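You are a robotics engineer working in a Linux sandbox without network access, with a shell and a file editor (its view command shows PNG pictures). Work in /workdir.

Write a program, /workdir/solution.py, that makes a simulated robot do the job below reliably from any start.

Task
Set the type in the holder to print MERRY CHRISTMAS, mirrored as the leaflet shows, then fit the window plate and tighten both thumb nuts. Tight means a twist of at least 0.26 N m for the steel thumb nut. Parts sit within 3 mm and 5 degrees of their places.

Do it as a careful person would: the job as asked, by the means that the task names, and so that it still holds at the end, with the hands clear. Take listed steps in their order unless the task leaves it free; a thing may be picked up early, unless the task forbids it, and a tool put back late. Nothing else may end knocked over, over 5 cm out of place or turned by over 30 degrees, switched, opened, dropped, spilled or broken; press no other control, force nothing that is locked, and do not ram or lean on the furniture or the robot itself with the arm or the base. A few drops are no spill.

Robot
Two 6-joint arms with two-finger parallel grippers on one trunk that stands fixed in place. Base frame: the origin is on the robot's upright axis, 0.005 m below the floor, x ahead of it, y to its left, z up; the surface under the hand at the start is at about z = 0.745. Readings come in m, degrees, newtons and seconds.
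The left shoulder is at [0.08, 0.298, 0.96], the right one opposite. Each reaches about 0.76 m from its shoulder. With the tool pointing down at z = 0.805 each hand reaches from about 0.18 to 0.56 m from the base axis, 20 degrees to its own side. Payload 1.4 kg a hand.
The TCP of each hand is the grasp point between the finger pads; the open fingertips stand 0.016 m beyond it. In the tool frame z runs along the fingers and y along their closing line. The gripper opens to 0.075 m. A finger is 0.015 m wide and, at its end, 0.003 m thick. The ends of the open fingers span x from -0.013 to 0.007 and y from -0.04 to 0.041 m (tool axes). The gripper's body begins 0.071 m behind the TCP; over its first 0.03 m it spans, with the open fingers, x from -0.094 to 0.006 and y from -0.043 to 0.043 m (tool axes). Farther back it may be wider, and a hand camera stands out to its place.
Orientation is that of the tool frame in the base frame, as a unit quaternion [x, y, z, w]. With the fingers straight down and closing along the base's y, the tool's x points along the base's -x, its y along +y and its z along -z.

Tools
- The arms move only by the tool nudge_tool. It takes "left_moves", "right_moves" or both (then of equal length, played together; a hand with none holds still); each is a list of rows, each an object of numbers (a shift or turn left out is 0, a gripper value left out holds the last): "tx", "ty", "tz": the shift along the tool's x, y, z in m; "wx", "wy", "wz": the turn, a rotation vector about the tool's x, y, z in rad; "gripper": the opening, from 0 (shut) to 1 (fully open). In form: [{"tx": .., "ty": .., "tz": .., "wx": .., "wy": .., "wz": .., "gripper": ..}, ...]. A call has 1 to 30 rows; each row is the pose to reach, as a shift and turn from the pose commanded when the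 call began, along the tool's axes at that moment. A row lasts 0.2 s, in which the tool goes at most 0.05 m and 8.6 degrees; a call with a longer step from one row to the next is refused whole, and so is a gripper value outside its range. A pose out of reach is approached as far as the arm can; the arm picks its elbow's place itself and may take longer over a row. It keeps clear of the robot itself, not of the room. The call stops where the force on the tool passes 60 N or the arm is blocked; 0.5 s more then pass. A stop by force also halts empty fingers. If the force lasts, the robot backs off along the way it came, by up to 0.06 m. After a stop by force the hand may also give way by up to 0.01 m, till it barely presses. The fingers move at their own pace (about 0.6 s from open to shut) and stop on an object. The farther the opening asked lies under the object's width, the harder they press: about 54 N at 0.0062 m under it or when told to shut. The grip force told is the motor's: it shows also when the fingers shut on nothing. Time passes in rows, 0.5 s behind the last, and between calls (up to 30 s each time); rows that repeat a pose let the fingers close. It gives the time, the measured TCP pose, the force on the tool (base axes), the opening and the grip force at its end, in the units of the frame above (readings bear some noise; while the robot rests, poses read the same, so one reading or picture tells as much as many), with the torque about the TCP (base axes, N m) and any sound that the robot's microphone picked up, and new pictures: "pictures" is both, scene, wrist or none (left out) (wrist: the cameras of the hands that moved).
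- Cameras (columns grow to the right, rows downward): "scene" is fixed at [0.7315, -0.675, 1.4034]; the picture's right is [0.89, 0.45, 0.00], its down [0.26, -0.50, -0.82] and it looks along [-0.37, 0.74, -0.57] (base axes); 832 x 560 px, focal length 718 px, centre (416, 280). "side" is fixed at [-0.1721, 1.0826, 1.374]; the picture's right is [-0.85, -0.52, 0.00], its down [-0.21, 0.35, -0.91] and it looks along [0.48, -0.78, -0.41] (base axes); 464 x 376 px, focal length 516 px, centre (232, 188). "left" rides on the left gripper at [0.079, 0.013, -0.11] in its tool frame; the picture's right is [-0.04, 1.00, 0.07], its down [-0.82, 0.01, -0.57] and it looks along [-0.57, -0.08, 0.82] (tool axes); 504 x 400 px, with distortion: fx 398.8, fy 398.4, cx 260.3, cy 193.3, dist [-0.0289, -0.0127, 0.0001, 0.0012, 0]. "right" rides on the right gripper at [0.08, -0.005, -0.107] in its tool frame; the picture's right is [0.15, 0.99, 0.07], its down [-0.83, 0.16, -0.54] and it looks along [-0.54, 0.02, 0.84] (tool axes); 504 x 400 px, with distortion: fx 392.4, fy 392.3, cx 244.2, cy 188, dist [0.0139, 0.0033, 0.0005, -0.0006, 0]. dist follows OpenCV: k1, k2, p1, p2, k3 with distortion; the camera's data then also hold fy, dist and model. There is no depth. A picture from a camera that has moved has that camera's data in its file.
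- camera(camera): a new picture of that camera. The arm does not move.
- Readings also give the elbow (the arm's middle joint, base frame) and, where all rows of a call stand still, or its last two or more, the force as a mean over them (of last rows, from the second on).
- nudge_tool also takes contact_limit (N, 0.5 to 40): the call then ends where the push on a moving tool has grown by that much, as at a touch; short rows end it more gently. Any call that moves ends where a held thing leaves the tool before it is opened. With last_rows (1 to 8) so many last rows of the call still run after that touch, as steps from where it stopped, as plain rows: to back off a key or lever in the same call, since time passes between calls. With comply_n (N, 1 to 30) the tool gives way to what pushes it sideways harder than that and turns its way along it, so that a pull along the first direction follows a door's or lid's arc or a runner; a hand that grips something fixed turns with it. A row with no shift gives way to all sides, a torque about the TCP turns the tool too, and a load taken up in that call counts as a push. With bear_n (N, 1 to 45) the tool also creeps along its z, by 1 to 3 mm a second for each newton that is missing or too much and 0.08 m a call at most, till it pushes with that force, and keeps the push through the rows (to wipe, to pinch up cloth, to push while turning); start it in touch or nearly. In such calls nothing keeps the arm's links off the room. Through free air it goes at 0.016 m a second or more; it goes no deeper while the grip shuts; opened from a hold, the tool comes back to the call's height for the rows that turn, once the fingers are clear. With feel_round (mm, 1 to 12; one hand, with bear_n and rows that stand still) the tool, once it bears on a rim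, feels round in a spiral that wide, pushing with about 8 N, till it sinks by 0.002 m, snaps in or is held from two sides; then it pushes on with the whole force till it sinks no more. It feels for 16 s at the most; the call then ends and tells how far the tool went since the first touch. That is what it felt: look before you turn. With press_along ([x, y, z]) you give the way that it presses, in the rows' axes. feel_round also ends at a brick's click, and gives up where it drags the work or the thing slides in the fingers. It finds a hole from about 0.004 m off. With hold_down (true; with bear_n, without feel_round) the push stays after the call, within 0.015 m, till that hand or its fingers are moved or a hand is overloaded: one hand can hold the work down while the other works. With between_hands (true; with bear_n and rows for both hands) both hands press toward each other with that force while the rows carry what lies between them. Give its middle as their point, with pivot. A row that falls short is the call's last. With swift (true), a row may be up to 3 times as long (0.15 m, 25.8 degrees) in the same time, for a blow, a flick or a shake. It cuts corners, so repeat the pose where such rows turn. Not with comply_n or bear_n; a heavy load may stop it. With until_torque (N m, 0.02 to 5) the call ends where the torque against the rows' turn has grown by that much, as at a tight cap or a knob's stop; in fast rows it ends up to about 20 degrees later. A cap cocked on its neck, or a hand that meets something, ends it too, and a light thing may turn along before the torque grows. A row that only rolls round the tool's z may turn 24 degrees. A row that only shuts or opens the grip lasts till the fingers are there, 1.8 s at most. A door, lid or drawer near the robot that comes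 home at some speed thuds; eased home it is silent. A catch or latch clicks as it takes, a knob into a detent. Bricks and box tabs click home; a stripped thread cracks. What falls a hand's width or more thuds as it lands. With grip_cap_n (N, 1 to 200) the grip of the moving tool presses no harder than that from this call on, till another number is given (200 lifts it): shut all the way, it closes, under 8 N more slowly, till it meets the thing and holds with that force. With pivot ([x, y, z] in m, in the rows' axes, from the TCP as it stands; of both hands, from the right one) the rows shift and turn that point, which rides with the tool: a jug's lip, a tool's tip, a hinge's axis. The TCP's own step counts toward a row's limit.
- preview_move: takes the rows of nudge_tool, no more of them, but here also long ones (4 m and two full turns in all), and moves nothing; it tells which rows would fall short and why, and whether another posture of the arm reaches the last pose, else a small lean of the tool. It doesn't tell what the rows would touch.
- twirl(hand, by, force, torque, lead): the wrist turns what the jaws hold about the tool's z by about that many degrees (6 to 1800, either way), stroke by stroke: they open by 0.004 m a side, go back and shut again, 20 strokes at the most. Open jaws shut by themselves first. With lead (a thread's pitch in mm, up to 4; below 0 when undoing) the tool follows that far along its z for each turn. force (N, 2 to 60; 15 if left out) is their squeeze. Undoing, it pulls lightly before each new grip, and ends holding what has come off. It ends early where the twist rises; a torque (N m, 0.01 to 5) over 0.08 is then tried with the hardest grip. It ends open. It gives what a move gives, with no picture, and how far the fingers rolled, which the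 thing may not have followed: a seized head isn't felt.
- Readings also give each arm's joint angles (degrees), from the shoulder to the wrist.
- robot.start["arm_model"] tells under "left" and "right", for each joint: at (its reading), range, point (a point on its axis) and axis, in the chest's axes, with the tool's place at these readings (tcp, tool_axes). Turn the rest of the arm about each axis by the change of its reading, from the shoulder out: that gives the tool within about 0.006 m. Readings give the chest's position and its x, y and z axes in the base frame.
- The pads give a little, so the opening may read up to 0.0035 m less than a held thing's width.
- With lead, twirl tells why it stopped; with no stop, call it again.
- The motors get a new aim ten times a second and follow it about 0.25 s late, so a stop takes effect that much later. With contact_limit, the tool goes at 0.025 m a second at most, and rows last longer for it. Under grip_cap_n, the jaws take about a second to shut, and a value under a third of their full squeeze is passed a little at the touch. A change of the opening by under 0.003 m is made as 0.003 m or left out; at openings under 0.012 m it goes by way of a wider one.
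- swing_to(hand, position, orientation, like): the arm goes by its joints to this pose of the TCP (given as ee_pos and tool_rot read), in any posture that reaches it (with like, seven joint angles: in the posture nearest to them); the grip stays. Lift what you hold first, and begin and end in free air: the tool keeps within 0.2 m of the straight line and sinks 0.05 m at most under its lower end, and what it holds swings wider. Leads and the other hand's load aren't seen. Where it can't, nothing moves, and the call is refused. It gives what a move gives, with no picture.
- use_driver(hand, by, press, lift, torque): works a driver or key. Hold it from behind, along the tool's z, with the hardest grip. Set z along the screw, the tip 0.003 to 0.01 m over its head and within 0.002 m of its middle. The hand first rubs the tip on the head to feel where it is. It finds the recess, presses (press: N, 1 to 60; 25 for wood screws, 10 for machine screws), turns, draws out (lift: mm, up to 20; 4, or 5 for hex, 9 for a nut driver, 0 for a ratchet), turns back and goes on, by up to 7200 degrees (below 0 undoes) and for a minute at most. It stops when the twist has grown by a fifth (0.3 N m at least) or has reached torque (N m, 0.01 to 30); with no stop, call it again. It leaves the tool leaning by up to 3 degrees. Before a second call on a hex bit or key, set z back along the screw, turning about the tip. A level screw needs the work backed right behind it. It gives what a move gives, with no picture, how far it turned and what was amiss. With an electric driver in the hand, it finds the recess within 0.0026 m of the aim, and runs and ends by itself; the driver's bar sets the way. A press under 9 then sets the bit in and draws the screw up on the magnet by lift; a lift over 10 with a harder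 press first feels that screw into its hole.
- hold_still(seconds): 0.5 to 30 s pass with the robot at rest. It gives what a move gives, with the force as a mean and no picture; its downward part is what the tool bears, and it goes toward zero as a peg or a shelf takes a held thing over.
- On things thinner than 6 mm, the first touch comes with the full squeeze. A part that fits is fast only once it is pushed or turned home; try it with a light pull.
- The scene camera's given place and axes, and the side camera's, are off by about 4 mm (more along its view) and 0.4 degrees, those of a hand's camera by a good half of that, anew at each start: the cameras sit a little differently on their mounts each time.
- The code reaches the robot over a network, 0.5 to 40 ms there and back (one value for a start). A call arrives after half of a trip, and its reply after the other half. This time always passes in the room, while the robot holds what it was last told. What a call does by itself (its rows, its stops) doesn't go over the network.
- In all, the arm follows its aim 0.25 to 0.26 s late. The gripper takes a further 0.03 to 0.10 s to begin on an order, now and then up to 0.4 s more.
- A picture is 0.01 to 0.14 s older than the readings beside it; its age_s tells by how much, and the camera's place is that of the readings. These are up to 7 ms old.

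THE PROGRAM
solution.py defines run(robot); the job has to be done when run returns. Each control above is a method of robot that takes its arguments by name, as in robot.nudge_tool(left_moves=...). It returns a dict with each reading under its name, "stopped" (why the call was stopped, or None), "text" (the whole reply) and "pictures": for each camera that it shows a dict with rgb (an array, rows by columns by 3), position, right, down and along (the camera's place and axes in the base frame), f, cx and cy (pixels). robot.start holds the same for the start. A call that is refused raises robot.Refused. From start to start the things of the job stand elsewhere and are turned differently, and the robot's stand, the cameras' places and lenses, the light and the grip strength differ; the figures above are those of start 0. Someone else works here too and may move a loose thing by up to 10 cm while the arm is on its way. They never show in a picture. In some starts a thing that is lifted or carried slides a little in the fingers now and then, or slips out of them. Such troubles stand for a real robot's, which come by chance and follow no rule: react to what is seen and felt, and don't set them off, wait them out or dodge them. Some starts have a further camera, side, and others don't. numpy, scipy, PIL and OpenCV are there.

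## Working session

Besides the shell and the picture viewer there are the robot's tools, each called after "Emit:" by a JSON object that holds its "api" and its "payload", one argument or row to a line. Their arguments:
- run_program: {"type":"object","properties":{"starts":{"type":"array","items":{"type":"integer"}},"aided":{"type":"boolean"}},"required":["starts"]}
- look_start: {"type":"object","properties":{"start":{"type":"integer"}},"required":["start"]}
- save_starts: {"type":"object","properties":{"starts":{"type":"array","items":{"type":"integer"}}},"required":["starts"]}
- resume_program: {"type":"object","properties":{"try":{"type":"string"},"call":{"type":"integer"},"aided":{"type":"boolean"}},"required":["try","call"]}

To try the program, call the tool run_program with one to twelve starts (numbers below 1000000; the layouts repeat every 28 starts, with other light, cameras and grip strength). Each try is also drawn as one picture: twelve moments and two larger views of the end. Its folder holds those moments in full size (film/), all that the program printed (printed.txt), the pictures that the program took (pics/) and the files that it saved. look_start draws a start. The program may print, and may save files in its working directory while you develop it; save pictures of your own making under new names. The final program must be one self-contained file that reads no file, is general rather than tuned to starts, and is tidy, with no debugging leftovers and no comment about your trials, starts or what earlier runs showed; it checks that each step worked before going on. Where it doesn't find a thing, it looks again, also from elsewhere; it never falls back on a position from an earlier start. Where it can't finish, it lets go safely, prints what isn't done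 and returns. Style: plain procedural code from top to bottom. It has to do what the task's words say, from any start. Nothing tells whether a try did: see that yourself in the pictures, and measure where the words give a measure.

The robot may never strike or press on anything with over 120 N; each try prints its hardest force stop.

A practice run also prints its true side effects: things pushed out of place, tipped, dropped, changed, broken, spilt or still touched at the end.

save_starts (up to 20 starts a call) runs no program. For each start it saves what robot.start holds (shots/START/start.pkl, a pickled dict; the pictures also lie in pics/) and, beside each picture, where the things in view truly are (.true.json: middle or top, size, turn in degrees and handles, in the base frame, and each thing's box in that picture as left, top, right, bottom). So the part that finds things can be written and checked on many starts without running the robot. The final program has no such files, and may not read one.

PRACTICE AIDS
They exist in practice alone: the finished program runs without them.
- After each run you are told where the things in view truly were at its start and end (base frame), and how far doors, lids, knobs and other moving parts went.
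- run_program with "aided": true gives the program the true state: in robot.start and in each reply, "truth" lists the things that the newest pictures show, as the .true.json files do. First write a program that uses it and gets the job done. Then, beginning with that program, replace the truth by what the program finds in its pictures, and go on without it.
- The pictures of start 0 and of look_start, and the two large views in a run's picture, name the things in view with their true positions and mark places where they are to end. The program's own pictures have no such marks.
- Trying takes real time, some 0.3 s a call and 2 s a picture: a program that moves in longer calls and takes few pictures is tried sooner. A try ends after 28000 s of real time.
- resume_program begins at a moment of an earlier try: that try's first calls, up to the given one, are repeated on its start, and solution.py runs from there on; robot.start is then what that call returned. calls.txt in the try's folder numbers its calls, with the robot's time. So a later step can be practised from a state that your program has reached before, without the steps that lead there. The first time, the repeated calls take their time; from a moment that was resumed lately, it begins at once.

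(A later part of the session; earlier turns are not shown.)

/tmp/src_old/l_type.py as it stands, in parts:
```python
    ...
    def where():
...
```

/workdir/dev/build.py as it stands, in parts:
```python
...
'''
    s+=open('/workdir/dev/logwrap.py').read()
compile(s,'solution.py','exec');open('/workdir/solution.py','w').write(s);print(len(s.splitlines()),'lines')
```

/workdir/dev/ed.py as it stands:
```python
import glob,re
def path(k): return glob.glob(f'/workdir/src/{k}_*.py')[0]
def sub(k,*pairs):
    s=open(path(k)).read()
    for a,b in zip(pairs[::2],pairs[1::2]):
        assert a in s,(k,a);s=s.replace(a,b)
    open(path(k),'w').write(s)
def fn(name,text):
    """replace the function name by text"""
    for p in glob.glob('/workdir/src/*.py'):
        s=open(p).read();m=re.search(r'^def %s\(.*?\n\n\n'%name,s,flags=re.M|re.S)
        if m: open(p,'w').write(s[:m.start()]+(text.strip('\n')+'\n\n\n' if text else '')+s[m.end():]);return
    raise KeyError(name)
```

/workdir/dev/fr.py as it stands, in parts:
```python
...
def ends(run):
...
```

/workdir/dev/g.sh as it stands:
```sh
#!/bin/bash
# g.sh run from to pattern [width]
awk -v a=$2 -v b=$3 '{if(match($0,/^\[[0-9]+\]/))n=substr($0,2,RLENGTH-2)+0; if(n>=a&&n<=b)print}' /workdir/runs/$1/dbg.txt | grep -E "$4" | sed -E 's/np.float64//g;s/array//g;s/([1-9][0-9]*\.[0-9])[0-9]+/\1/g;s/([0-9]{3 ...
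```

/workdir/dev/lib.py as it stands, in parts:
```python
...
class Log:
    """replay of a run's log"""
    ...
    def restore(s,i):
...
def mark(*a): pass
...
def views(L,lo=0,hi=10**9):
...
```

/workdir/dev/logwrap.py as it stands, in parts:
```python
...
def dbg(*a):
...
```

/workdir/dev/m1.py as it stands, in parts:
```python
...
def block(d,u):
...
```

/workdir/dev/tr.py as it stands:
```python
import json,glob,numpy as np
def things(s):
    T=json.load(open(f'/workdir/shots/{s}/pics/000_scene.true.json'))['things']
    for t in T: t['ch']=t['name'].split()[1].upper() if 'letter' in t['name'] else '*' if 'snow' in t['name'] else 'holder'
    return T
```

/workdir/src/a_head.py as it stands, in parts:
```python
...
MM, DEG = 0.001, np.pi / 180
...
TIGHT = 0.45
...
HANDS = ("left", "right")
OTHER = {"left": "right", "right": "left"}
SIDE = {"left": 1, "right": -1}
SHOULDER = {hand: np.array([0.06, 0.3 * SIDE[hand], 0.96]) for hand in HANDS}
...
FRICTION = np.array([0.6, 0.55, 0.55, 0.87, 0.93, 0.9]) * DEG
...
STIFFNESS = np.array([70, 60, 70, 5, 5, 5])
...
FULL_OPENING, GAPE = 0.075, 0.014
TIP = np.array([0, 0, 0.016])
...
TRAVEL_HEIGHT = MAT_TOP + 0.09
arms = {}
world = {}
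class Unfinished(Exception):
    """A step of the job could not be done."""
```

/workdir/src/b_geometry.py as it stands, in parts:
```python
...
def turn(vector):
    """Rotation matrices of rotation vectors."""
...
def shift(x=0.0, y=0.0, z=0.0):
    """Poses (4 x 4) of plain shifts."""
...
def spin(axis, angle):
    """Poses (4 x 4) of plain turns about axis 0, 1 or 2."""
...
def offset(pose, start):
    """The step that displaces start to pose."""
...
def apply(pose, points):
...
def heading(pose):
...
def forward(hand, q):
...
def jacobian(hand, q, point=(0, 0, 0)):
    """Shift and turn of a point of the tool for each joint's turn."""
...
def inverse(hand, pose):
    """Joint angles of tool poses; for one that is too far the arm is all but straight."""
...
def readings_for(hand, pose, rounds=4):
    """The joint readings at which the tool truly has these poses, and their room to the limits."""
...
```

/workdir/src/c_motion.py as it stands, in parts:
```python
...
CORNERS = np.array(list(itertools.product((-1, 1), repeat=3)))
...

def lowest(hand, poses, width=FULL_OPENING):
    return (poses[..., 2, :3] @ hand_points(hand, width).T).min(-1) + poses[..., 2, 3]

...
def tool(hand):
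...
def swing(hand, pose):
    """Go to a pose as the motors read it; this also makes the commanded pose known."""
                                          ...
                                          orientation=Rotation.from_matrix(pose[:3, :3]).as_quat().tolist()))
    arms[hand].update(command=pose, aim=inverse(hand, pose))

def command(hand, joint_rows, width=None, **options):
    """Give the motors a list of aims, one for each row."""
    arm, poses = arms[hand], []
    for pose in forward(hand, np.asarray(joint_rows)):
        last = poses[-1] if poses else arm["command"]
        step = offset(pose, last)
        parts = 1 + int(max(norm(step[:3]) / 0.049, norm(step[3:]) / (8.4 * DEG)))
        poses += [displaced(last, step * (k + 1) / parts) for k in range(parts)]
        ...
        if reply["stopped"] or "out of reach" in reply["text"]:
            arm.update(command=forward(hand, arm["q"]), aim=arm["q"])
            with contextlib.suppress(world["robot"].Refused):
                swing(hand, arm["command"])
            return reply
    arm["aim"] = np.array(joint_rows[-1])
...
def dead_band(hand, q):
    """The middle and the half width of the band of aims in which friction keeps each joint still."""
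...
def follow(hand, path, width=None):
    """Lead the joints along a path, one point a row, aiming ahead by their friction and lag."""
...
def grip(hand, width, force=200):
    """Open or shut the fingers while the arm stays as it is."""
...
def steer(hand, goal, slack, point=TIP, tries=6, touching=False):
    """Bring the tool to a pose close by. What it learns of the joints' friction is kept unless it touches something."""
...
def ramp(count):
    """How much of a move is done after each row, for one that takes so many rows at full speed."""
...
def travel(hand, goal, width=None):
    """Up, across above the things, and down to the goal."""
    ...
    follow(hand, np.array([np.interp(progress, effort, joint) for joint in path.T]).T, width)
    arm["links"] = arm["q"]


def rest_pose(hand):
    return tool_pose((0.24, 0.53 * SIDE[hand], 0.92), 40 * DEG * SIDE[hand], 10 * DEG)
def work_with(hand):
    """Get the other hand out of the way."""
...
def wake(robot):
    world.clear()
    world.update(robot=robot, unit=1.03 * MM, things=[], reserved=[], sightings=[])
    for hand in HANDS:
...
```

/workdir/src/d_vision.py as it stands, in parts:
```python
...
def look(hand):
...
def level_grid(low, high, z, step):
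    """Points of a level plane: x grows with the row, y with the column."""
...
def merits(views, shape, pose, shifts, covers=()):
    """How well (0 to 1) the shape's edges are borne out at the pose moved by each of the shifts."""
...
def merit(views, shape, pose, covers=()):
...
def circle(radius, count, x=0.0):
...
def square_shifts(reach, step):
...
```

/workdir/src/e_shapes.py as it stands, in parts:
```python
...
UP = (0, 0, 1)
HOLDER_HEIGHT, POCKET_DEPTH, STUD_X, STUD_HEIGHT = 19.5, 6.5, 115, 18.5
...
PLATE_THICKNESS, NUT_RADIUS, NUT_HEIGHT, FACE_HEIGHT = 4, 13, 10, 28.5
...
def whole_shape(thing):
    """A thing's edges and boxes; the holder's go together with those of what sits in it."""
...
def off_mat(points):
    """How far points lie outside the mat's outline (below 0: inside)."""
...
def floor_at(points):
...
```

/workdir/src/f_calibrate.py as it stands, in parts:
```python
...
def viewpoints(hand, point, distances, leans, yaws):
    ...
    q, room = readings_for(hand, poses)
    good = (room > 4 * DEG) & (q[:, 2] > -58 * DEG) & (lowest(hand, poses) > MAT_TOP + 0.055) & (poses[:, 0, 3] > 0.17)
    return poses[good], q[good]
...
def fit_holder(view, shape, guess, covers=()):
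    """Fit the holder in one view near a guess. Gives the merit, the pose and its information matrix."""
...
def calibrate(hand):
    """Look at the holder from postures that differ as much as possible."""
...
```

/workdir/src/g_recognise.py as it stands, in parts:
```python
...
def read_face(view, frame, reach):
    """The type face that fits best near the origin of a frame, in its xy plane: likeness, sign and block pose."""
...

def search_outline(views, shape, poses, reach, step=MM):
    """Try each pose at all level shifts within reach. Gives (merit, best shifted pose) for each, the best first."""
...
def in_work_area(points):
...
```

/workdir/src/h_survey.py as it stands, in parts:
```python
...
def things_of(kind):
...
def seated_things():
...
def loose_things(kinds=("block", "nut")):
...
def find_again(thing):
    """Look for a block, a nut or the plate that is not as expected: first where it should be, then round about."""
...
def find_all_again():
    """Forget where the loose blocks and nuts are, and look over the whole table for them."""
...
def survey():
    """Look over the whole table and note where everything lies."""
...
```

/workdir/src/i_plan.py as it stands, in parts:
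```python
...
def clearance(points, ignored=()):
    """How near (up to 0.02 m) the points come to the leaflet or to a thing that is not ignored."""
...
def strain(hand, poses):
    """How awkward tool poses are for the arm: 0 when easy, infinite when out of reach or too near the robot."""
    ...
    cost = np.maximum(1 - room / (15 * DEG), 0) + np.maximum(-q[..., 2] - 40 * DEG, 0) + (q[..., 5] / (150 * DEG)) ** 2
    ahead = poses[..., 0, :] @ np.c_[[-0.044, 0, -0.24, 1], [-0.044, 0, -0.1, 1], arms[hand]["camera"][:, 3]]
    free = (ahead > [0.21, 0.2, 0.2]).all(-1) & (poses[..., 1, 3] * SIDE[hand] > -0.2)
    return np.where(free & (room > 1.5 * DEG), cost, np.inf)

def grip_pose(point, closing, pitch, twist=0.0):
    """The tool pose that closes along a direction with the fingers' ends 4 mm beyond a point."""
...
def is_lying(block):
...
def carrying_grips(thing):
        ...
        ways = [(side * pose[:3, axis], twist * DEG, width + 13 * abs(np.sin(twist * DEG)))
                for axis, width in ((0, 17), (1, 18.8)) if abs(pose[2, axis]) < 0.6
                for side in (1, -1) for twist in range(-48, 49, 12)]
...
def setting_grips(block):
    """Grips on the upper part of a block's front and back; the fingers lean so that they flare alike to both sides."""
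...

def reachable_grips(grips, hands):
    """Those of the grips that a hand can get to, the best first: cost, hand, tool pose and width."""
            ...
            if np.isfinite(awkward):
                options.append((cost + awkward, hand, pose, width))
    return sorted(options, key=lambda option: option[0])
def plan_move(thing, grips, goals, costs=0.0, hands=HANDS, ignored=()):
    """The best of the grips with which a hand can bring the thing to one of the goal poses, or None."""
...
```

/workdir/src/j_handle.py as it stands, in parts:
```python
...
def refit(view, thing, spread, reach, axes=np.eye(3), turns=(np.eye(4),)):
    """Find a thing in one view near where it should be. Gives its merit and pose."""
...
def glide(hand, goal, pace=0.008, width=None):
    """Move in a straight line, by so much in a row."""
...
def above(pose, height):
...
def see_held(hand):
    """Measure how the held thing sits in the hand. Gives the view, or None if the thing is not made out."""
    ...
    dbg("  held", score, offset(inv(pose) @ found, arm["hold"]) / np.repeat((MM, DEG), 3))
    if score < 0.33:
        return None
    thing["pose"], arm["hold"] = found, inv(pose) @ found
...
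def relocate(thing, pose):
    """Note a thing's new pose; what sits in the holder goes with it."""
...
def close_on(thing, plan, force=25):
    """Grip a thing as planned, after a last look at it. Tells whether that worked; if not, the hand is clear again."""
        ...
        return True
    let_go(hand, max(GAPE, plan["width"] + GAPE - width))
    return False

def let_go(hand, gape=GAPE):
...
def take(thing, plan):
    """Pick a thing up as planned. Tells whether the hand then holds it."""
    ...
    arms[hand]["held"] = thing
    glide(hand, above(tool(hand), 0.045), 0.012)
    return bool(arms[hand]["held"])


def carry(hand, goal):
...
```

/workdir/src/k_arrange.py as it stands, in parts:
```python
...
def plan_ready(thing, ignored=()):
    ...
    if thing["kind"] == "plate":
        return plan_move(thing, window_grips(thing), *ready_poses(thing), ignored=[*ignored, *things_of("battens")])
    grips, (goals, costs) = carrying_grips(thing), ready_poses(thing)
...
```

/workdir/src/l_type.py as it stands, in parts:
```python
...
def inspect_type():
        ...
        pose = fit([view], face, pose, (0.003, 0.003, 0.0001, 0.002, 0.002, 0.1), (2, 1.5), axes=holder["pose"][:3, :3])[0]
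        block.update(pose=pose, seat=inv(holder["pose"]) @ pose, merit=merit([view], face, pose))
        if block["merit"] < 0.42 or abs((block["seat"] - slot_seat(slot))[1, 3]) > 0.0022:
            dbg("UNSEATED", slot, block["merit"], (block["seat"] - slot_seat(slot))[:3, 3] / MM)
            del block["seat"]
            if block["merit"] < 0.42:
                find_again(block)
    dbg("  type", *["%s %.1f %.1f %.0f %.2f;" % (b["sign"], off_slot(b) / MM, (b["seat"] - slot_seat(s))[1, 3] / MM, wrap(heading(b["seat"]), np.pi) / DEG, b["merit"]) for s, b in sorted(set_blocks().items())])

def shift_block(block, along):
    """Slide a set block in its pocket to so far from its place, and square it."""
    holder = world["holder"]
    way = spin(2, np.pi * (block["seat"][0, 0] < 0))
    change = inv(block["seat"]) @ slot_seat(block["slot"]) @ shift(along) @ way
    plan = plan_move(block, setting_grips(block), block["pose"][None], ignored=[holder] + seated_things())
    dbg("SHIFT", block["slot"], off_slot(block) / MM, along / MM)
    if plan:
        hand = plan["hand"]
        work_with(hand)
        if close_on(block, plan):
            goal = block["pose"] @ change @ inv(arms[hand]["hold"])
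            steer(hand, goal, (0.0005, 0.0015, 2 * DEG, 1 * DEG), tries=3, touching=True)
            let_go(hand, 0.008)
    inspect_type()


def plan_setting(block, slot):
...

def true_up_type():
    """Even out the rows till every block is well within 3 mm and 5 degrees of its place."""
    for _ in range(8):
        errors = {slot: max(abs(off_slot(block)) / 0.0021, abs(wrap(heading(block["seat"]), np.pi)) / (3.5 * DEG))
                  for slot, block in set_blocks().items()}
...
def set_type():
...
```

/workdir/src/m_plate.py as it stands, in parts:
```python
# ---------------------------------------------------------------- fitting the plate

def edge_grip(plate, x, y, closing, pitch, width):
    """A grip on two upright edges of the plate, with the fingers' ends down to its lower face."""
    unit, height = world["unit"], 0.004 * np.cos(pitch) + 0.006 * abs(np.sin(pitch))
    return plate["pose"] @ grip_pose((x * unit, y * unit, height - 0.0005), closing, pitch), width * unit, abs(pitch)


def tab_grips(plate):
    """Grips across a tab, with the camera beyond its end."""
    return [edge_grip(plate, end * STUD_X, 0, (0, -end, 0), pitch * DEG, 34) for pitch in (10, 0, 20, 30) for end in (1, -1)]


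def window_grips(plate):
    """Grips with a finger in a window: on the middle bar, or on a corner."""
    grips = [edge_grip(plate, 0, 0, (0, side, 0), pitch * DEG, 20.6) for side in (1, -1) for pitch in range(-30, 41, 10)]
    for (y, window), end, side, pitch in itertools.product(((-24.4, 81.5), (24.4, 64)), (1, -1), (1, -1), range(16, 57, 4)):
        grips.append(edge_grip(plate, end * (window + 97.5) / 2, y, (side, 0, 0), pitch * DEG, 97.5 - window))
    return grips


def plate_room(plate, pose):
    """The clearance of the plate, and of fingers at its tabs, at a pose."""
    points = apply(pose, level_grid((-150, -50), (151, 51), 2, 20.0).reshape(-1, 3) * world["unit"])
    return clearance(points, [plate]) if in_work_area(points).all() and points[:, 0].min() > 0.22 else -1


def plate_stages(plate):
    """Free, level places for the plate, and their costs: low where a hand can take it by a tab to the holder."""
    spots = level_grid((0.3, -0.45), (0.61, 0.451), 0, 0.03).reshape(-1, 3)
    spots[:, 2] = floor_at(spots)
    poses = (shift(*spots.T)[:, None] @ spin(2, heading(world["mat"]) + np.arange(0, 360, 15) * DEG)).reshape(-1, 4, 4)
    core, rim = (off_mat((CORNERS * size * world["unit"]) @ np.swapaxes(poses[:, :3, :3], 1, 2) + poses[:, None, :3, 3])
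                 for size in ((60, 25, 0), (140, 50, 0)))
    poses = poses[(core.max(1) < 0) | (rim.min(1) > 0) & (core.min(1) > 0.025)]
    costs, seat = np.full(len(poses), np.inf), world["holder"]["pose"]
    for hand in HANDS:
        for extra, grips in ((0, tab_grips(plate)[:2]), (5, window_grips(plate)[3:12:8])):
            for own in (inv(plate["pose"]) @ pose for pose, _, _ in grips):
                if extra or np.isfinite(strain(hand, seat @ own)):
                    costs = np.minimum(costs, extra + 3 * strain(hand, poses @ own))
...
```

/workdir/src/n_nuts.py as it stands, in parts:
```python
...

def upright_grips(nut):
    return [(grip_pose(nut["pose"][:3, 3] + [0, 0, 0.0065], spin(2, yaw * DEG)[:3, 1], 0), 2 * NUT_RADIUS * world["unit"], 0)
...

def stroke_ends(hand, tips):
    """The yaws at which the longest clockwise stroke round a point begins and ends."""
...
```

```bash
cd /workdir/dev && cat > /tmp/p1.py <<'E'
import sys;sys.path.insert(0,'/workdir/dev')
from ed import *
sub('b','''def lowest(hand''','''def body_room(hand, q):
    """How far the hand, taken as three balls, is from the robot's pedestal and from its shoulder."""
    x, y, z, _ = np.moveaxis(forward(hand, q) @ [[-0.014, 0.088, -0.042], [0] * 3, [-0.02, -0.125, -0.077], [1] * 3], -2, 0)
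    pedestal = np.hypot(np.maximum(x - 0.158, 0), np.maximum(z - 0.853, 0))
    shoulder = norm([x - SHOULDER[hand][0], y - SHOULDER[hand][1], np.maximum(z - 0.967, 0)], axis=0) - 0.065
    return (np.minimum(pedestal, shoulder) - [0.052, 0.021, 0.076]).min(-1)


def lowest(hand''')
sub('f',"& (poses[:, 0, 3] > 0.17)","& (body_room(hand, q) > 0.025)")
sub('i','''    ahead = poses[..., 0, :] @ np.c_[[-0.044, 0, -0.24, 1], [-0.044, 0, -0.1, 1], arms[hand]["camera"][:, 3]]
    free = (ahead > [0.21, 0.2, 0.2]).all(-1) & (poses[..., 1, 3] * SIDE[hand] > -0.2)
    return np.where(free & (room > 1.5 * DEG), cost, np.inf)''','''    body = body_room(hand, q)
    free = (room > 1.5 * DEG) & (body > 0.012) & (poses[..., 1, 3] * SIDE[hand] > -0.2)
    return np.where(free, cost + np.maximum(1 - body / 0.04, 0), np.inf)''',
'''                options.append((cost + awkward, hand, pose, width))''','''                options.append((cost + awkward + 2 * failures_at(pose), hand, pose, width))''',
'''def reachable_grips(''','''def failures_at(pose):
    """How often a grip like this one has failed."""
    return sum(norm((failed - pose)[:3, 3]) < 0.02 and norm((failed - pose)[:3, :3]) < 0.3 for failed in world["failed"])


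def reachable_grips(''',
"for axis, width in ((0, 17), (1, 18.8)) if","for axis, width in ((0, 17), (1, 24 if is_lying(thing) else 18.8)) if")
sub('c','''arms[hand].update(command=pose, aim=inverse(hand, pose))''','''arms[hand].update(command=pose, aim=inverse(hand, pose), unsure=False)''',
'''    arm, poses = arms[hand], []
''','''    arm, poses = arms[hand], []
    if arm["unsure"]:
        with contextlib.suppress(world["robot"].Refused):
            swing(hand, arm["command"])
''','''aim=arm["q"])
            with contextlib.suppress(world["robot"].Refused):
                swing(hand, arm["command"])
''','''aim=arm["q"], unsure=True)
''','''    arm["links"] = arm["q"]


def rest''','''    arm.update(links=arm["q"], drag=0.6 * arm["drag"])


def rest''','reserved=[], ','reserved=[], failed=[], ')
fn('confirm','''
def confirm(view, thing, reach=0.01, level=False):
    """Tell whether the view shows a resting thing about where it should be, and note where exactly.

    level: its height and tilt are known already."""
    small = thing["kind"] in ("block", "nut")
    spread = np.array((0.003, 0.003, 0.002, 0.02, 0.02, 0.1) if small else (0.005, 0.005, 0.001, 0.005, 0.005, 0.05))
    spread[2:5] *= 0.01 if level else 1
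    score, pose = refit(view, thing, spread, reach, turns=spin(2, np.array([0, -1, 1]) * (8 if small else 2) * DEG))
    dbg("  confirm", thing["kind"], score, offset(pose, thing["pose"]) / np.repeat((MM, DEG), 3))
    seen = score > (0.38 if small else 0.3)
    if seen:
        relocate(thing, pose)
    return seen
''')
sub('j','''    let_go(hand, max(GAPE, plan["width"] + GAPE - width))
''','''    world["failed"].append(pose)
    let_go(hand, max(GAPE, plan["width"] + GAPE - width))
''','''    glide(hand, above(tool(hand), 0.045), 0.012)
    return bool''','''    glide(hand, above(tool(hand), 0.045), 0.012)
    if not arms[hand]["held"]:
        world["failed"].append(thing["pose"] @ plan["grip"])
    return bool''','''    if score < 0.33:
        return None''','''    if score < (0.25 if thing["kind"] == "plate" else 0.33):
        return None''')
fn('shift_block','''
def shift_block(block, along):
    """Ease a set block off the pocket's floor, move it to so far from its place, and square it."""
    holder = world["holder"]
    way = spin(2, np.pi * (block["seat"][0, 0] < 0))
    change = inv(block["seat"]) @ slot_seat(block["slot"]) @ shift(along, 0, 0.0018) @ way
    plan = plan_move(block, setting_grips(block), block["pose"][None], ignored=[holder] + seated_things())
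    dbg("SHIFT", block["slot"], off_slot(block) / MM, along / MM)
    if plan:
        hand = plan["hand"]
        work_with(hand)
        if close_on(block, plan):
            goal = block["pose"] @ change @ inv(arms[hand]["hold"])
            steer(hand, goal, (0.0005, 0.0009, 2 * DEG, 1 * DEG), tries=5, touching=True)
            let_go(hand, 0.008)
    inspect_type()
''')
open(path('m'),'w').write('''# ---------------------------------------------------------------- fitting the plate

def edge_grip(plate, x, y, closing, pitch, width, depth=0.0005):
    """A grip on two upright edges of the plate, with the fingers' ends so far below its lower face."""
    unit, height = world["unit"], 0.004 * np.cos(pitch) + 0.006 * abs(np.sin(pitch))
    return plate["pose"] @ grip_pose((x * unit, y * unit, height - depth), closing, pitch), width * unit, abs(pitch)


def tab_grips(plate, end):
    """Grips across a tab, with the camera beyond its end."""
    return [edge_grip(plate, end * STUD_X, 0, (0, -end, 0), pitch * DEG, 34, 0.003) for pitch in (-8, 10, 20, 30)]


def bar_grips(plate):
    """Grips on the middle bar, a little toward the camera so that it sees where a window ends."""
    return [edge_grip(plate, -12 * side, 0, (0, side, 0), pitch * DEG, 20.6)
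            for pitch in (10, 20, 0, 30, 40, -10, -20, -30) for side in (1, -1)]


def corner_grips(plate):
    """Grips on a corner, with one finger in a window."""
    return [edge_grip(plate, end * (window + 97.5) / 2, y, (side, 0, 0), pitch * DEG, 97.5 - window)
            for y, window in ((-24.4, 81.5), (24.4, 64)) for end in (1, -1) for side in (1, -1) for pitch in range(16, 57, 4)]


def plate_room(plate, pose):
    """The plate's clearance at a pose."""
    points = apply(pose, level_grid((-140, -50), (141, 51), 2, 20.0).reshape(-1, 3) * world["unit"])
    return clearance(points, [plate]) if in_work_area(points).all() and points[:, 0].min() > 0.22 else -1


def over_type():
    """The pose in which the plate is held just above the type."""
    return above(world["holder"]["pose"], 25 * world["unit"])


def plate_stages(plate):
    """Free, level places for the plate, and their costs: low where a hand can take it by its bar to the holder."""
    spots = level_grid((0.3, -0.45), (0.61, 0.451), 0, 0.03).reshape(-1, 3)
    spots[:, 2] = floor_at(spots)
    poses = (shift(*spots.T)[:, None] @ spin(2, heading(world["mat"]) + np.arange(0, 360, 15) * DEG)).reshape(-1, 4, 4)
    core, rim = (off_mat((CORNERS * size * world["unit"]) @ np.swapaxes(poses[:, :3, :3], 1, 2) + poses[:, None, :3, 3])
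                 for size in ((60, 25, 0), (140, 50, 0)))
    poses = poses[(core.max(1) < 0) | (rim.min(1) > 0) & (core.min(1) > 0.025)]
    costs = np.full(len(poses), np.inf)
    for hand, (pose, _, cost) in itertools.product(HANDS, bar_grips(plate)[:6]):
        own = inv(plate["pose"]) @ pose
        costs = np.minimum(costs, cost + min(2 * strain(hand, over_type() @ own), 8) + 3 * strain(hand, poses @ own))
    good = [k for k in np.flatnonzero(np.isfinite(costs)) if plate_room(plate, poses[k]) > 0.008]
    return poses[good], costs[good]


def lay_plate(hand):
    """Hold the plate close over the type, its holes above the studs, and let it slide down. Tells whether it did."""
    carry(hand, above(over_type(), 0.018))
    for height, reach in ((29, 0.01), (26, 0.003), (25, 0.003)):
        view = see_held(hand)
        if not (view and confirm(view, world["holder"], reach)):
            return False
        dbg("  plate over", offset(over_holder(hand), np.eye(4)) / np.repeat((MM, DEG), 3))
        line_up(hand, shift(0, 0, height * world["unit"]), (0.0004, 0.0015, 0.8 * DEG, 0.15 * DEG))
    let_go(hand, 0.005)
    return True


def hole_height(hand):
    """How far above the holder the plate's hole at a hand's side is."""
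    return apply(inv(world["holder"]["pose"]) @ world["plate"]["pose"], stud_place(-SIDE[hand], 0))[2]


def ease_plate(hand):
    """Lift the plate's end at the hand's side a little, and lower it again with its hole over the stud."""
    holder, plate, unit, end = world["holder"], world["plate"], world["unit"], -SIDE[hand]
    hole, far_height = stud_place(end, 0), hole_height(OTHER[hand])

    def at(outward, across, up):
        tilt, yaw = np.array([far_height - up * unit, across * MM]) / (2 * hole[0])
        return shift(*hole + [end * outward * MM, across * MM, up * unit]) @ spin(2, yaw) @ spin(1, tilt) @ shift(*-hole)

    plan = plan_move(plate, tab_grips(plate, end), plate["pose"][None], hands=[hand], ignored=[holder] + seated_things())
    work_with(hand)
    dbg("EASE", hand)
    if plan and close_on(plate, plan):
        arms[hand]["held"] = plate
        for outward, across in ((0.3, 0), (1.8, 0), (0.3, 1.4), (0.3, -1.4), (-1.3, 0), (3.3, 0), (-2.8, 0)):
            rise_to(hand, 23 * unit, hole)
            view = see_held(hand)
            if not (view and confirm(view, holder, 0.006)):
                break
            line_up(hand, at(outward, across, 21.5), (0.0005, 0.0012, 1 * DEG, 0.3 * DEG), hole, tries=4, touching=True)
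            if sinks(hand, at(outward, across, 12), hole):
                break
        let_go(hand)


def inspect_plate():
    """Look how the plate lies. Tells whether it is on the holder, be it down or still on top of studs or type."""
    holder, plate = world["holder"], world["plate"]
    plate["pose"] = above(holder["pose"], 0.01)
    view, trials = see_holder(), []
    for up, tilt in ((0, 0), (20, 0), (10, 4.7), (10, -4.7)):
        plate["pose"] = holder["pose"] @ shift(0, 0, up * MM) @ spin(1, tilt * DEG)
        trials.append(refit(view, plate, (0.005, 0.005, 0.0001, 0.001, 0.001, 0.05), 0.008))
    score, plate["pose"] = max(trials, key=lambda trial: trial[0])
    dbg("  PLATE", np.array([trial[0] for trial in trials]), offset(inv(holder["pose"]) @ plate["pose"], np.eye(4)) / np.repeat((MM, DEG), 3))
    return score > 0.36


def fit_plate():
    """Bring the plate within easy reach and the right way round, and lay it over the type."""
    holder, plate, laid = world["holder"], world["plate"], False
    for count in range(18):
        if laid:
            high = [hand for hand in HANDS if hole_height(hand) > 0.008]
            if not high:
                plate["seat"] = np.eye(4)
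                inspect_type()
                true_up_type(0.0026)
                return
            ease_plate(high[count % len(high)])
        else:
            set_type()
            plan = plan_move(plate, bar_grips(plate), over_type()[None], ignored=[holder, *things_of("battens")])
            if not plan and make_ready([plate]):
                continue
            laid = plan and take(plate, plan) and lay_plate(plan["hand"])
            if not laid and plan and set_aside(plan["hand"]):
                inspect_type()
                continue
        laid = laid and inspect_plate()
        mark("plate")
        if not laid:
            find_again(plate)
            laid = norm(offset(plate["pose"], holder["pose"])[:2]) < 0.03
    raise Unfinished("the plate did not go on")


''')
sub('k','window_grips(thing)','bar_grips(thing) + corner_grips(thing)')
sub('l','''def true_up_type():
    """Even out the rows till every block is well within 3 mm and 5 degrees of its place."""''','''def true_up_type(slack):
    """Even out the rows till every block is square and within the slack of its place."""''','/ 0.0021,','/ slack,','            true_up_type()','            true_up_type(0.0021)')
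s=open(path('n')).read()
s=s[:s.index('def stroke_ends')]+'''def stroke_ends(hand):
    """The yaws at which a clockwise stroke of up to 170 degrees round the hand's stud begins and ends."""
    yaws = np.arange(170, -171, -2) * DEG
    q, room = readings_for(hand, upright(on_stud(hand, GRIP_HEIGHT), yaws))
    yaws = yaws[(room > 7 * DEG) & (body_room(hand, q) > 0.012)]
    if len(yaws) < 45:
        raise Unfinished("a stud is out of reach")
    middle, half = (yaws[0] + yaws[-1]) / 2, min((yaws[0] - yaws[-1]) / 2, 85 * DEG)
    return middle + half, middle - half


def roll_to(hand, tips, yaw):
    """Turn the upright hand about its own axis while the fingers' ends go to a point."""
    start, first = apply(tool(hand), TIP), yaw_of(hand)
    shares = ramp(abs(yaw - first) / (7.2 * DEG))
    path = upright(start + np.minimum(4 * shares, 1)[:, None] * (tips - start), first + shares * (yaw - first))
    follow(hand, readings_for(hand, path)[0])


def start_nut(hand):
    """Feel for the stud's tip with the held nut, slip the nut over it and give it a first turn. Tells whether it did."""
    holder, nut, arm, unit = world["holder"], arms[hand]["held"], arms[hand], world["unit"]
    tip, yaw = stud_place(-SIDE[hand], STUD_HEIGHT), -25 * DEG * SIDE[hand]

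    def at(ahead, aside, up):
        axes = spin(2, yaw - heading(holder["pose"]))
        return shift(*tip) @ axes @ shift(ahead * MM, aside * MM, up * unit) @ spin(2, heading(spin(1, np.pi) @ arm["hold"]))

    def sees_both(reach, level):
        view = see_held(hand)
        return view and confirm(view, holder, reach, level)

    if not (carry(hand, holder["pose"] @ at(0, 6, 14)) and sees_both(0.01, False)):
        return False
    line_up(hand, at(0, 6, 4), (0.001, 0.0015, 1 * DEG, 3 * DEG), tries=3)
    sinks(hand, at(0, 6, -5))
    arm["hold"] = arm["hold"] @ shift(0, 0, tip[2] - over_holder(hand)[2, 3])
    for ahead, aside in [(0, 0), (0, 0)] + circle(1.5, 6):
        rise_to(hand, tip[2] + 0.004)
        if not sees_both(0.003, True):
            return False
        line_up(hand, at(ahead, aside, 2), (0.0005, 0.001, 1 * DEG, 3 * DEG))
        if sinks(hand, at(ahead, aside, -5.5)):
            roll_to(hand, apply(tool(hand), TIP) - [0, 0, 0.004], stroke_ends(hand)[1])
            nut.update(stud=hand, seat=at(0, 0, -5.5))
            arm["held"] = None
            grip(hand, arm["width"] + GAPE)
            return True
    rise_to(hand, tip[2] + 0.015)
    return False


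def reach_nut(hand):
    """Bring the open fingers round the nut on the hand's stud. Gives its height above the plate, or None if it is gone."""
    holder, nut, yaw = world["holder"], nut_of(hand), -20 * DEG * SIDE[hand]
    if norm(apply(tool(hand), TIP) - on_stud(hand, GRIP_HEIGHT)) > 0.02:
        travel(hand, upright(on_stud(hand, 45), yaw), FULL_OPENING)
        confirm(look(hand), holder, level=True)
        glide(hand, upright(on_stud(hand, GRIP_HEIGHT + 2), yaw), width=2 * NUT_RADIUS * world["unit"] + GAPE)
    roll_to(hand, on_stud(hand, GRIP_HEIGHT), yaw)
    view = look(hand)
    confirm(view, holder, level=True)
    seat = shift(*stud_place(-SIDE[hand], PLATE_THICKNESS))
    shifts = (square_shifts(0.0005, 0.0005)[:, None] + np.arange(-0.003, 0.017, 0.0002)[:, None] * UP).reshape(-1, 3)
    scores = merits([view], nut["shape"], holder["pose"] @ seat, shifts)
    height = shifts[scores.argmax(), 2]
    dbg("  NUT", hand, scores.max(), height / MM)
    nut["seat"] = above(seat, height)
    return height if scores.max() > 0.3 else None


def place_nuts():
    """Start a nut on each stud."""
    holder = world["holder"]
    for _ in range(16):
        hands, nuts = [hand for hand in HANDS if not nut_of(hand)], loose_things(["nut"])
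        if not hands:
            return
        yaws = spin(2, np.arange(0, 360, 30) * DEG)
        plans = [(plan_move(nut, upright_grips(nut), shift(*on_stud(hand, STUD_HEIGHT)) @ yaws, 0, [hand], [holder]), nut)
                 for hand in hands for nut in nuts if nut["pose"][2, 2] > 0.995]
        plan, nut = min((one for one in plans if one[0]), key=lambda one: one[0]["cost"], default=(None, None))
        if plan:
            hand = plan["hand"]
            if take(nut, plan) and start_nut(hand):
                there = reach_nut(hand) is not None
                let_go(hand, 0.004)
            else:
                there = set_aside(hand)
            see_holder()
            if not there:
                find_again(nut)
            mark("nut")
        elif not make_ready(nuts):
            find_all_again()
    raise Unfinished("the thumb nuts did not go on")


def grasp_nut(hand, yaw, force):
    """Turn the open fingers round the nut on the hand's stud to a yaw, and grip it. Tells whether they hold it."""
    home = on_stud(hand, GRIP_HEIGHT)
    roll_to(hand, home, yaw)
    steer(hand, upright(home, yaw), (0.0012, 0.0013, 2 * DEG, 4 * DEG), tries=2, touching=True)
    return abs(grip(hand, 0, force) - 2 * NUT_RADIUS * world["unit"] + 0.001) < 0.003


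def press(hand, force, twist=0.0):
    """Have the motors press the fingers' ends down and twist them clockwise."""
    arm = arms[hand]
    torque = jacobian(hand, arm["q"], TIP).T @ (0, 0, -force, 0, 0, -twist)
    middle, friction = dead_band(hand, arm["q"])
    aim = arm["q"] + middle + torque / STIFFNESS + friction * np.tanh(torque / 0.2)
    command(hand, [(arm["aim"] + aim) / 2, aim, aim])


def twist_of(hand):
    """The clockwise twist that the last joint bears beyond its friction."""
    return STIFFNESS[5] * (arms[hand]["q"][5] - arms[hand]["aim"][5] - FRICTION[5])


def unhand(hand):
    press(hand, 0)
    grip(hand, 2 * NUT_RADIUS * world["unit"] + GAPE)


def run_down(hand):
    """Turn the nut with a light grip till it meets the plate and the pads slip on it."""
    first, last = stroke_ends(hand)
    for _ in range(26):
        held = grasp_nut(hand, first, 15)
        if held:
            roll_to(hand, np.r_[on_stud(hand, 0)[:2], apply(tool(hand), TIP)[2] - 0.001], last)
        dbg("  stroke", held, twist_of(hand), arms[hand]["width"] / MM, (apply(tool(hand), TIP) - on_stud(hand, GRIP_HEIGHT)) / MM, (apply(tool(OTHER[hand]), TIP) - on_stud(OTHER[hand], GRIP_HEIGHT)) / MM)
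        if not held or twist_of(hand) > 0.12:
            break
        grip(hand, 2 * NUT_RADIUS * world["unit"] + GAPE)
    unhand(hand)


def twist_home(hand):
    """Twist the nut with the hardest grip. Tells whether it bore the twist without turning on."""
    first, last = stroke_ends(hand)
    borne = 0
    if grasp_nut(hand, 0.7 * first + 0.3 * last, 200):
        for _ in range(16):
            press(hand, 4, 1.15 * TIGHT)
            borne += twist_of(hand) > TIGHT
            dbg("  twist", twist_of(hand), yaw_of(hand) / DEG, arms[hand]["width"] / MM, (apply(tool(hand), TIP) - on_stud(hand, GRIP_HEIGHT)) / MM, (apply(tool(OTHER[hand]), TIP) - on_stud(OTHER[hand], GRIP_HEIGHT)) / MM)
            if borne == 2:
                break
    unhand(hand)
    return borne == 2


def tighten(hand):
    """Screw the nut on the hand's stud down and tight while the other hand keeps the holder still by its nut."""
    other, tight = OTHER[hand], False
    for _ in range(5):
        heights = {one: reach_nut(one) for one in (other, hand)}
        if None in heights.values():
            break
        if tight and heights[hand] < 0.004:
            return
        if grasp_nut(other, 0, 25):
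            press(other, 7)
            run_down(hand)
            mark("down")
            tight = twist_home(hand)
        unhand(other)
        mark("tightened")
    raise Unfinished(f"the {hand} thumb nut is not tight")


def tighten_nuts():
    place_nuts()
    mark("nuts")
    for hand in HANDS:
        tighten(hand)


'''
open(path('n'),'w').write(s)
sub('n','''def upright_grips''','''# How many units above the holder the fingers end while they turn a nut.
GRIP_HEIGHT = PLATE_THICKNESS + 4


def upright_grips''')
open('/workdir/src/o_run.py','w').write('''# ---------------------------------------------------------------- the job

def find_parts():
    for hand in HANDS:
        calibrate(hand)
    survey()
    dbg("FOUND", "".join(t["sign"] or "?" for t in things_of("block")), len(things_of("nut")), world["plate"]["merit"])


def clear_hands():
    """Put down whatever is held, open the fingers and take both hands away from the work."""
    for hand in HANDS:
        if arms[hand]["held"]:
            set_aside(hand)
        elif lowest(hand, tool(hand)) < TRAVEL_HEIGHT - 0.02:
            let_go(hand, 0.006)
    for hand in HANDS:
        travel(hand, rest_pose(hand))


def run(robot):
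    steps = [("finding the parts", find_parts), ("setting the type", set_type), ("fitting the plate", fit_plate),
             ("tightening the thumb nuts", tighten_nuts)]
    wake(robot)
    try:
        while steps:
            steps[0][1]()
            mark(steps[0][0])
            print("Done:", steps.pop(0)[0])
    except (Unfinished, robot.Refused) as trouble:
        print(f"Not done: {', '.join(name for name, _ in steps)} ({trouble})")
    clear_hands()


''')
E
python /tmp/p1.py; cd ..; python dev/build.py; python dev/names.py; grep -n "UNSEATED" runs/021_start*/dbg.txt | cut -c1-150 | head -20
```

```text
2293 lines
unused globals: ['calibrate', 'fit_plate', 'screw_on_nuts', 'survey', 'tighten_nuts', 'wake']
unused locals grasp_nut {'height'}
long lines: 3
runs/021_start1/dbg.txt:386:[526] UNSEATED (0, 4) 0.585 [-1.15  5.11 -0.  ]
runs/021_start11/dbg.txt:415:[486] UNSEATED (0, 0) 0.398 [ 0.55  0.67 -0.02]
runs/021_start8/dbg.txt:285:[384] UNSEATED (0, 6) 0.397 [-0.98  0.46  0.  ]
runs/021_start8/dbg.txt:397:[510] UNSEATED (0, 0) 0.401 [ 0.41  0.16 -0.  ]
runs/021_start9/dbg.txt:684:[889] UNSEATED (0, 5) 0.384 [ 1.82 -3.8  -0.02]
runs/021_start9/dbg.txt:692:[909] UNSEATED (0, 6) 0.263 [ 2.84 -5.09 -0.02]Traceback (most recent call last):
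  File "/tmp/p1.py", line 3, in <module>
    sub('b','''def lowest(hand''','''def body_room(hand, q):
    ~~~^^^^^^^^^^^^^^^^^^^^^^^^^^^^^^^^^^^^^^^^^^^^^^^^^^^^^
        """How far the hand, taken as three balls, is from the robot's pedestal and from its shoulder."""
        ^^^^^^^^^^^^^^^^^^^^^^^^^^^^^^^^^^^^^^^^^^^^^^^^^^^^^^^^^^^^^^^^^^^^^^^^^^^^^^^^^^^^^^^^^^^^^^^^^
    ...<5 lines>...
    
    
    def lowest(hand''')
    ^^^^^^^^^^^^^^^^^^^
  File "/workdir/dev/ed.py", line 6, in sub
    assert a in s,(k,a);s=s.replace(a,b)
           ^^^^^^
AssertionError: ('b', 'def lowest(hand')
```

```bash
cd /workdir && grep -n "^def lowest\|^def shift_block\|^def confirm" src/*; sed -i "s/^sub('b','''def lowest/sub('c','''def lowest/" /tmp/p1.py; python /tmp/p1.py;  python dev/build.py; python dev/names.py
```

```text
src/c_motion.py:32:def lowest(hand, poses, width=FULL_OPENING):
src/j_handle.py:64:def confirm(view, thing, reach=0.01):
src/l_type.py:62:def shift_block(block, along):
2391 lines
unused globals: []
long lines: 2
```

```bash
cd /workdir/dev && cat > b3.py <<'E'
from lib import *
for run in ('021_start8','021_start11','021_start1','021_start9','021_start16'):
    L=Log(run);res={}
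    for c in sorted(L.state):
        L.restore(c)
        if not set_blocks() or L.calls[c-1][0]!='camera': continue
        v=list(views(L,c-1,c))[0]
        for s,b in set_blocks().items():
            lk,sg,p=read_face(v,b['pose']@shift(0,0,FACE_HEIGHT*world['unit']),0.001)
            res.setdefault(b['sign'],[]).append((b['merit'],lk,sg==b['sign']))
    print(run,' '.join('%s %.2f/%.2f/%d'%(k,*np.min(v,0)[:2],len(v)-np.sum(v,0)[2]) for k,v in res.items()))
E
python b3.py; bash g.sh 021_start9 860 915 "UNSE|type|PLATE|again" 200;  bash g.sh 021_start1 500 560 "UNSE|SEATED|dipped|down|again|TAKE" 200
```

```text
021_start8 S 0.77/0.00/4 * 0.45/0.00/2 M 0.59/0.00/3 Y 0.66/0.00/3 R 0.67/0.00/4 A 0.74/0.00/1 E 0.73/0.00/2 C 0.80/0.00/1 H 0.73/0.00/1 I 0.77/0.00/1 T 0.81/0.90/0
021_start11 * 0.42/0.00/3 S 0.78/0.00/3 A 0.67/0.00/0 M 0.54/0.00/3 E 0.72/0.00/3 Y 0.61/0.00/3 R 0.69/0.00/4 C 0.77/0.37/1 H 0.66/0.46/1 I 0.76/0.33/1 T 0.78/0.92/0
021_start1 * 0.52/0.00/18 M 0.61/0.00/16 E 0.76/0.00/10 C 0.80/0.00/10 Y 0.72/0.00/8 R 0.70/0.00/20 S 0.75/0.00/10 A 0.71/0.00/1 T 0.69/0.00/6 H 0.79/0.00/5 I 0.70/0.00/4
021_start9 S 0.73/0.00/22 A 0.71/0.00/0 M 0.64/0.00/25 * 0.51/0.00/14 C 0.79/0.00/12 H 0.71/0.00/12 R 0.75/0.00/29 I 0.82/0.00/12 E 0.75/0.00/11 T 0.81/0.00/10 Y 0.68/0.00/2
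021_start16 S 0.80/0.00/81 * 0.49/0.00/162 C 0.78/0.00/81 H 0.66/0.00/81 R 0.74/0.00/81 I 0.75/0.00/81 M 0.73/0.00/81 E 0.83/0.00/81
[873] type * 0.6 -0.4 -0 0.57; M -0.3 -0.2 0 0.74; E -0.8 0.2 -0 0.80; R -0.4 -0.3 0 0.78; R -1.4 0.3 1 0.80; Y -0.8 0.4 1 0.70; * -0.6 0.2 -0 0.58; C 0.6 0.1 -0 0.82; H 1.2 -0.0 1 0.79; R 1.7 0.1 -0 
[889] UNSEATED (0, 5) 0.38 [1.8 -3.8 -0.02]
[896] again [312 28.5 760] None
[909] UNSEATED (0, 6) 0.26 [2.8 -5.0 -0.02]
[501] again [420 160 760] ('block', 'R', (0.78), ([0.44, 0.17, 0.76]))
[501] TAKE block R [443 171 762] left 0.04 to [362 2.9 754] lean 19.6
[517] dipped [0.04 2.2 5.9 8.6 -0.33 -0.41]
[520] down [1.5 -0.06 3.9 8.9 -0.05 0.03]
[522] SEATED (0, 3) [1.3 0.04 0.24 -0.03 -0.26 -0.39]
[526] UNSEATED (0, 4) 0.58 [-1.1 5.1 -0.]
[526] TAKE block R [362 20.1 769] left 0.08 to [357 17.7 755] lean 20
[544] dipped [0.26 2.3 7. 8.8 -0.13 0.2]
[547] down [-1.1 3.2 5.9 9.4 0.49 0.39]
[549] SEATED (0, 4) [0.27 2.9 3.5 0.44 -0.42 0.02]
```

```bash
cd /workdir/dev && cat > b3.py <<'E'
from lib import *
import re,lib
for run in ('021_start8','021_start11','021_start9'):
    L=Log(run);res={};ty=[int(x) for x in re.findall(r'\[(\d+)\]   type',open(f'../runs/{run}/dbg.txt').read())]
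    for c in sorted(L.state):
        L.restore(c)
        if not set_blocks() or L.calls[c-1][0]!='camera' or c not in ty: continue
        v=list(views(L,c-1,c))[0]
        _,p,_=fit_holder(v,whole_shape(world['holder']),world['holder']['pose']) if 0 else (0,0,0)
        for s,b in set_blocks().items():
            lk,sg,p=read_face(v,b['pose']@shift(0,0,FACE_HEIGHT*world['unit']),0.002)
            res.setdefault(b['sign'],[]).append((b['merit'],lk,sg==b['sign']))
    print(run,np.array(res['*']).T)
E
python b3.py;  bash g.sh 021_start1 425 600 "UNSE|SEATED|dipped|down|again|TAKE|type|SHIFT" 170
```

```text
021_start8 [[0.51 0.46 0.48 0.53 0.54 0.51 0.51 0.45 0.5  0.54]
 [0.94 0.93 0.94 0.82 0.84 0.94 0.93 0.88 0.94 0.85]
 [1.   1.   1.   1.   1.   1.   1.   1.   1.   1.  ]]
021_start11 [[0.44 0.42 0.49 0.58 0.45 0.47 0.55 0.5  0.55 0.54 0.56 0.54 0.5  0.61 0.63 0.51 0.53 0.43 0.43]
 [0.84 0.88 0.69 0.89 0.81 0.7  0.91 0.94 0.92 0.85 0.92 0.81 0.93 0.89 0.91 0.92 0.86 0.84 0.85]
 [1.   1.   1.   1.   1.   1.   1.   1.   1.   1.   1.   1.   1.   1.   1.   1.   1.   1.   1.  ]]
021_start9 [[0.56 0.55 0.57 0.56 0.55 0.59 0.59 0.57 0.56 0.55 0.62 0.57 0.58 0.54 0.53 0.53 0.55 0.52 0.54 0.56 0.51 0.58 0.59 0.57 0.58 0.63]
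 [0.91 0.86 0.8  0.95 0.94 0.86 0.81 0.86 0.87 0.91 0.93 0.87 0.95 0.88 0.87 0.87 0.85 0.93 0.94 0.93 0.87 0.87 0.9  0.91 0.86 0.9 ]
 [1.   1.   1.   1.   1.   1.   1.   1.   1.   1.   1.   1.   1.   1.   1.   1.   1.   1.   1.   1.   1.   1.   1.   1.   1.   1.  ]]
[440] dipped [4.1 3.7 7.4 8.5 0.49 -0.03]
[443] down [-1.5 -0.33 5.5 9.0 -0.37 0.05]
[445] SEATED (0, 5) [-0.78 -0.33 0. -0.18 -0.31 0.21]
[449] type * 0.8 -0.1 -0 0.58; M 1.2 0.0 1 0.69; E 1.0 -0.0 -1 0.82; Y -0.2 -0.1 -0 0.80; * -0.6 0.4 0 0.62; C 0.3 -0.3 -1 0.84;
[449] TAKE block R [342 -401 753] right 0.15 to [358 18.8 754] lean 19.8
[469] dipped [3.6 2.5 6.2 8.8 0.38 0.02]
[472] down [-0.93 0.34 2.4 9.1 -0.36 -0.13]
[474] SEATED (0, 4) [-1.3 -0.11 0.06 -0.04 -0.3 0.19]
[478] type * 0.9 -0.1 -1 0.58; M 1.2 0.1 0 0.70; E 1.2 -0.0 -2 0.83; R -1.1 0.0 -1 0.80; Y -0.9 -0.1 -0 0.78; * -0.6 0.4 -0 0.60; C 0.3 -0.2 0 0.84;
[478] TAKE block R [699 -372 761] right 0.70 to [420 160 748] lean 50
[501] again [420 160 760] ('block', 'R', (0.78), ([0.44, 0.17, 0.76]))
[501] TAKE block R [443 171 762] left 0.04 to [362 2.9 754] lean 19.6
[517] dipped [0.04 2.2 5.9 8.6 -0.33 -0.41]
[520] down [1.5 -0.06 3.9 8.9 -0.05 0.03]
[522] SEATED (0, 3) [1.3 0.04 0.24 -0.03 -0.26 -0.39]
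[526] UNSEATED (0, 4) 0.58 [-1.1 5.1 -0.]
[526] type * 0.8 -0.2 -0 0.55; M 1.2 -0.1 -0 0.67; E 1.5 0.1 -0 0.79; R 1.4 -0.0 -1 0.80; Y -1.0 -0.1 -1 0.72; * -0.7 0.4 -1 0.57; C 0.3 -0.3 -0 0.84;
[526] TAKE block R [362 20.1 769] left 0.08 to [357 17.7 755] lean 20
[544] dipped [0.26 2.3 7. 8.8 -0.13 0.2]
[547] down [-1.1 3.2 5.9 9.4 0.49 0.39]
[549] SEATED (0, 4) [0.27 2.9 3.5 0.44 -0.42 0.02]
[561] dipped [0.55 1.4 6.5 9.0 -0.1 -0.09]
[564] down [0.34 1.4 6.4 8.9 -0.11 0.12]
[566] SEATED (0, 4) [0.57 1.9 3.5 0.52 -0.54 -0.09]
[579] dipped [1.0 2.8 5.9 8.9 0.25 -0.04]
[581] down [-1.0 0.56 2.4 8.3 0.73 -0.19]
[583] SEATED (0, 4) [0.27 0.29 -0.2 -0.31 -0.22 -0.62]
[587] type * 0.9 -0.0 -0 0.54; M 1.2 -0.1 -0 0.68; E 1.6 -0.0 0 0.78; R 1.9 0.3 -2 0.79; R -0.0 0.2 -2 0.81; Y -0.9 0.7 0 0.77; * -0.6 0.4 0 0.56; C 0.3 0.0 -0 0.83;
[587] TAKE block S [248 53.8 754] left 0.34 to [320 200 740] lean 0.09
```

```bash
cd /workdir/dev && python - <<'E'
from ed import *
sub('l','''        block.update(pose=pose, seat=inv(holder["pose"]) @ pose, merit=merit([view], face, pose))
        if block["merit"] < 0.42 or abs((block["seat"] - slot_seat(slot))[1, 3]) > 0.0022:
''','''        block.update(pose=pose, seat=inv(holder["pose"]) @ pose, merit=merit([view], face, pose))
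        seen = block["merit"] > 0.5 or shows_face(view, block)
        if "seat" not in world["plate"] and (not seen or abs((block["seat"] - slot_seat(slot))[1, 3]) > 0.0022):
''','''            if block["merit"] < 0.42:
''','''            if not seen:
''')
sub('g','''def search_outline''','''def shows_face(view, block):
    """Whether the view shows the block's own type face, the right way round, where it should be."""
    likeness, sign, pose = read_face(view, block["pose"] @ shift(0, 0, FACE_HEIGHT * world["unit"]), 0.002)
    return likeness > 0.6 and sign == block["sign"] and (sign in "HIS*" or pose[:3, 0] @ block["pose"][:3, 0] > 0.9)


def search_outline''')
open('r1.py','w').write('''def run(robot):
    restore(robot);world.setdefault('failed',[])
    for h in HANDS: arms[h].setdefault('unsure',False)
    if 'seat' not in world['plate']: fit_plate();print('plate');mark('plate on')
    tighten_nuts();print('tight')
    clear_hands()
''')
E
cd ..; python dev/build.py dev/r1.py state=021_start1:883
```

```text
2411 lines
```

Emit:
{"api": "resume_program", "payload": {
  "try": "021_start1",
  "call": 883,
  "aided": true
}}

```text
start 1: the program ran to its end; ended at 2118 s after 308 calls; force stops 0; side effects: the hand isn't clear of ty flake; picture: runs/023_start1/film.png
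truly, at the start (base frame, m): wooden type holder middle [0.572, -0.097, 0.759], turned -89.0 degrees; snowflake type block middle [0.365, -0.153, 0.747], turned 149.0 degrees; letter m type block middle [0.601, -0.424, 0.754], turned 37.0 degrees; letter e type block middle [0.482, -0.077, 0.754], turned 5.0 degrees; letter r type block middle [0.483, -0.217, 0.754], turned 106.0 degrees; letter r type block middle [0.361, -0.217, 0.747], turned 9.0 degrees; letter y type block middle [0.497, -0.442, 0.747], turned 68.0 degrees; snowflake type block middle [0.274, -0.015, 0.747], turned 177.0 degrees; letter c type block middle [0.518, 0.079, 0.754], turned 166.0 degrees; letter h type block middle [0.471, -0.338, 0.741], turned -30.0 degrees; letter r type block middle [0.704, -0.371, 0.754], turned -136.0 degrees; letter i type block middle [0.59, -0.309, 0.754], turned 4.0 degrees; letter s type block middle [0.248, 0.052, 0.747], turned 78.0 degrees; letter t type block middle [0.408, -0.199, 0.747], turned -90.0 degrees; letter m type block middle [0.366, -0.103, 0.747], turned -117.0 degrees; letter a type block middle [0.452, 0.017, 0.754], turned 151.0 degrees
truly, at the end (base frame, m): wooden type holder middle [0.32, -0.005, 0.751], turned -64.0 degrees; snowflake type block middle [0.361, -0.044, 0.76], turned 116.0 degrees; letter m type block middle [0.286, 0.018, 0.76], turned -64.0 degrees; letter e type block middle [0.346, -0.013, 0.76], turned -64.0 degrees; letter r type block middle [0.331, 0.02, 0.76], turned -64.0 degrees; letter r type block middle [0.317, -0.046, 0.76], turned -64.0 degrees; letter y type block middle [0.324, 0.035, 0.76], turned -64.0 degrees; snowflake type block middle [0.316, 0.05, 0.76], turned 116.0 degrees; letter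 c type block middle [0.331, -0.077, 0.76], turned -64.0 degrees; letter h type block middle [0.323, -0.062, 0.76], turned -64.0 degrees; letter r type block middle [0.339, 0.003, 0.76], turned -64.0 degrees; letter i type block middle [0.308, -0.03, 0.76], turned 116.0 degrees; letter s type block middle [0.271, 0.048, 0.76], turned -64.0 degrees; letter t type block middle [0.293, 0.003, 0.76], turned -64.0 degrees; letter m type block middle [0.354, -0.028, 0.76], turned -64.0 degrees; letter a type block middle [0.279, 0.033, 0.76], turned -64.0 degrees
plate
run
    tighten_nuts();print('tight')
    ~~~~~~~~~~~~^^
  File "solution.py", line 2329, in tighten_nuts
    tighten(hand)
    ~~~~~~~^^^^^^
  File "solution.py", line 2322, in tighten
    raise Unfinished(f"the {hand} thumb nut is not tight")
<run_path>.Unfinished: the left thumb nut is not tight

real 749 cpu 9
```

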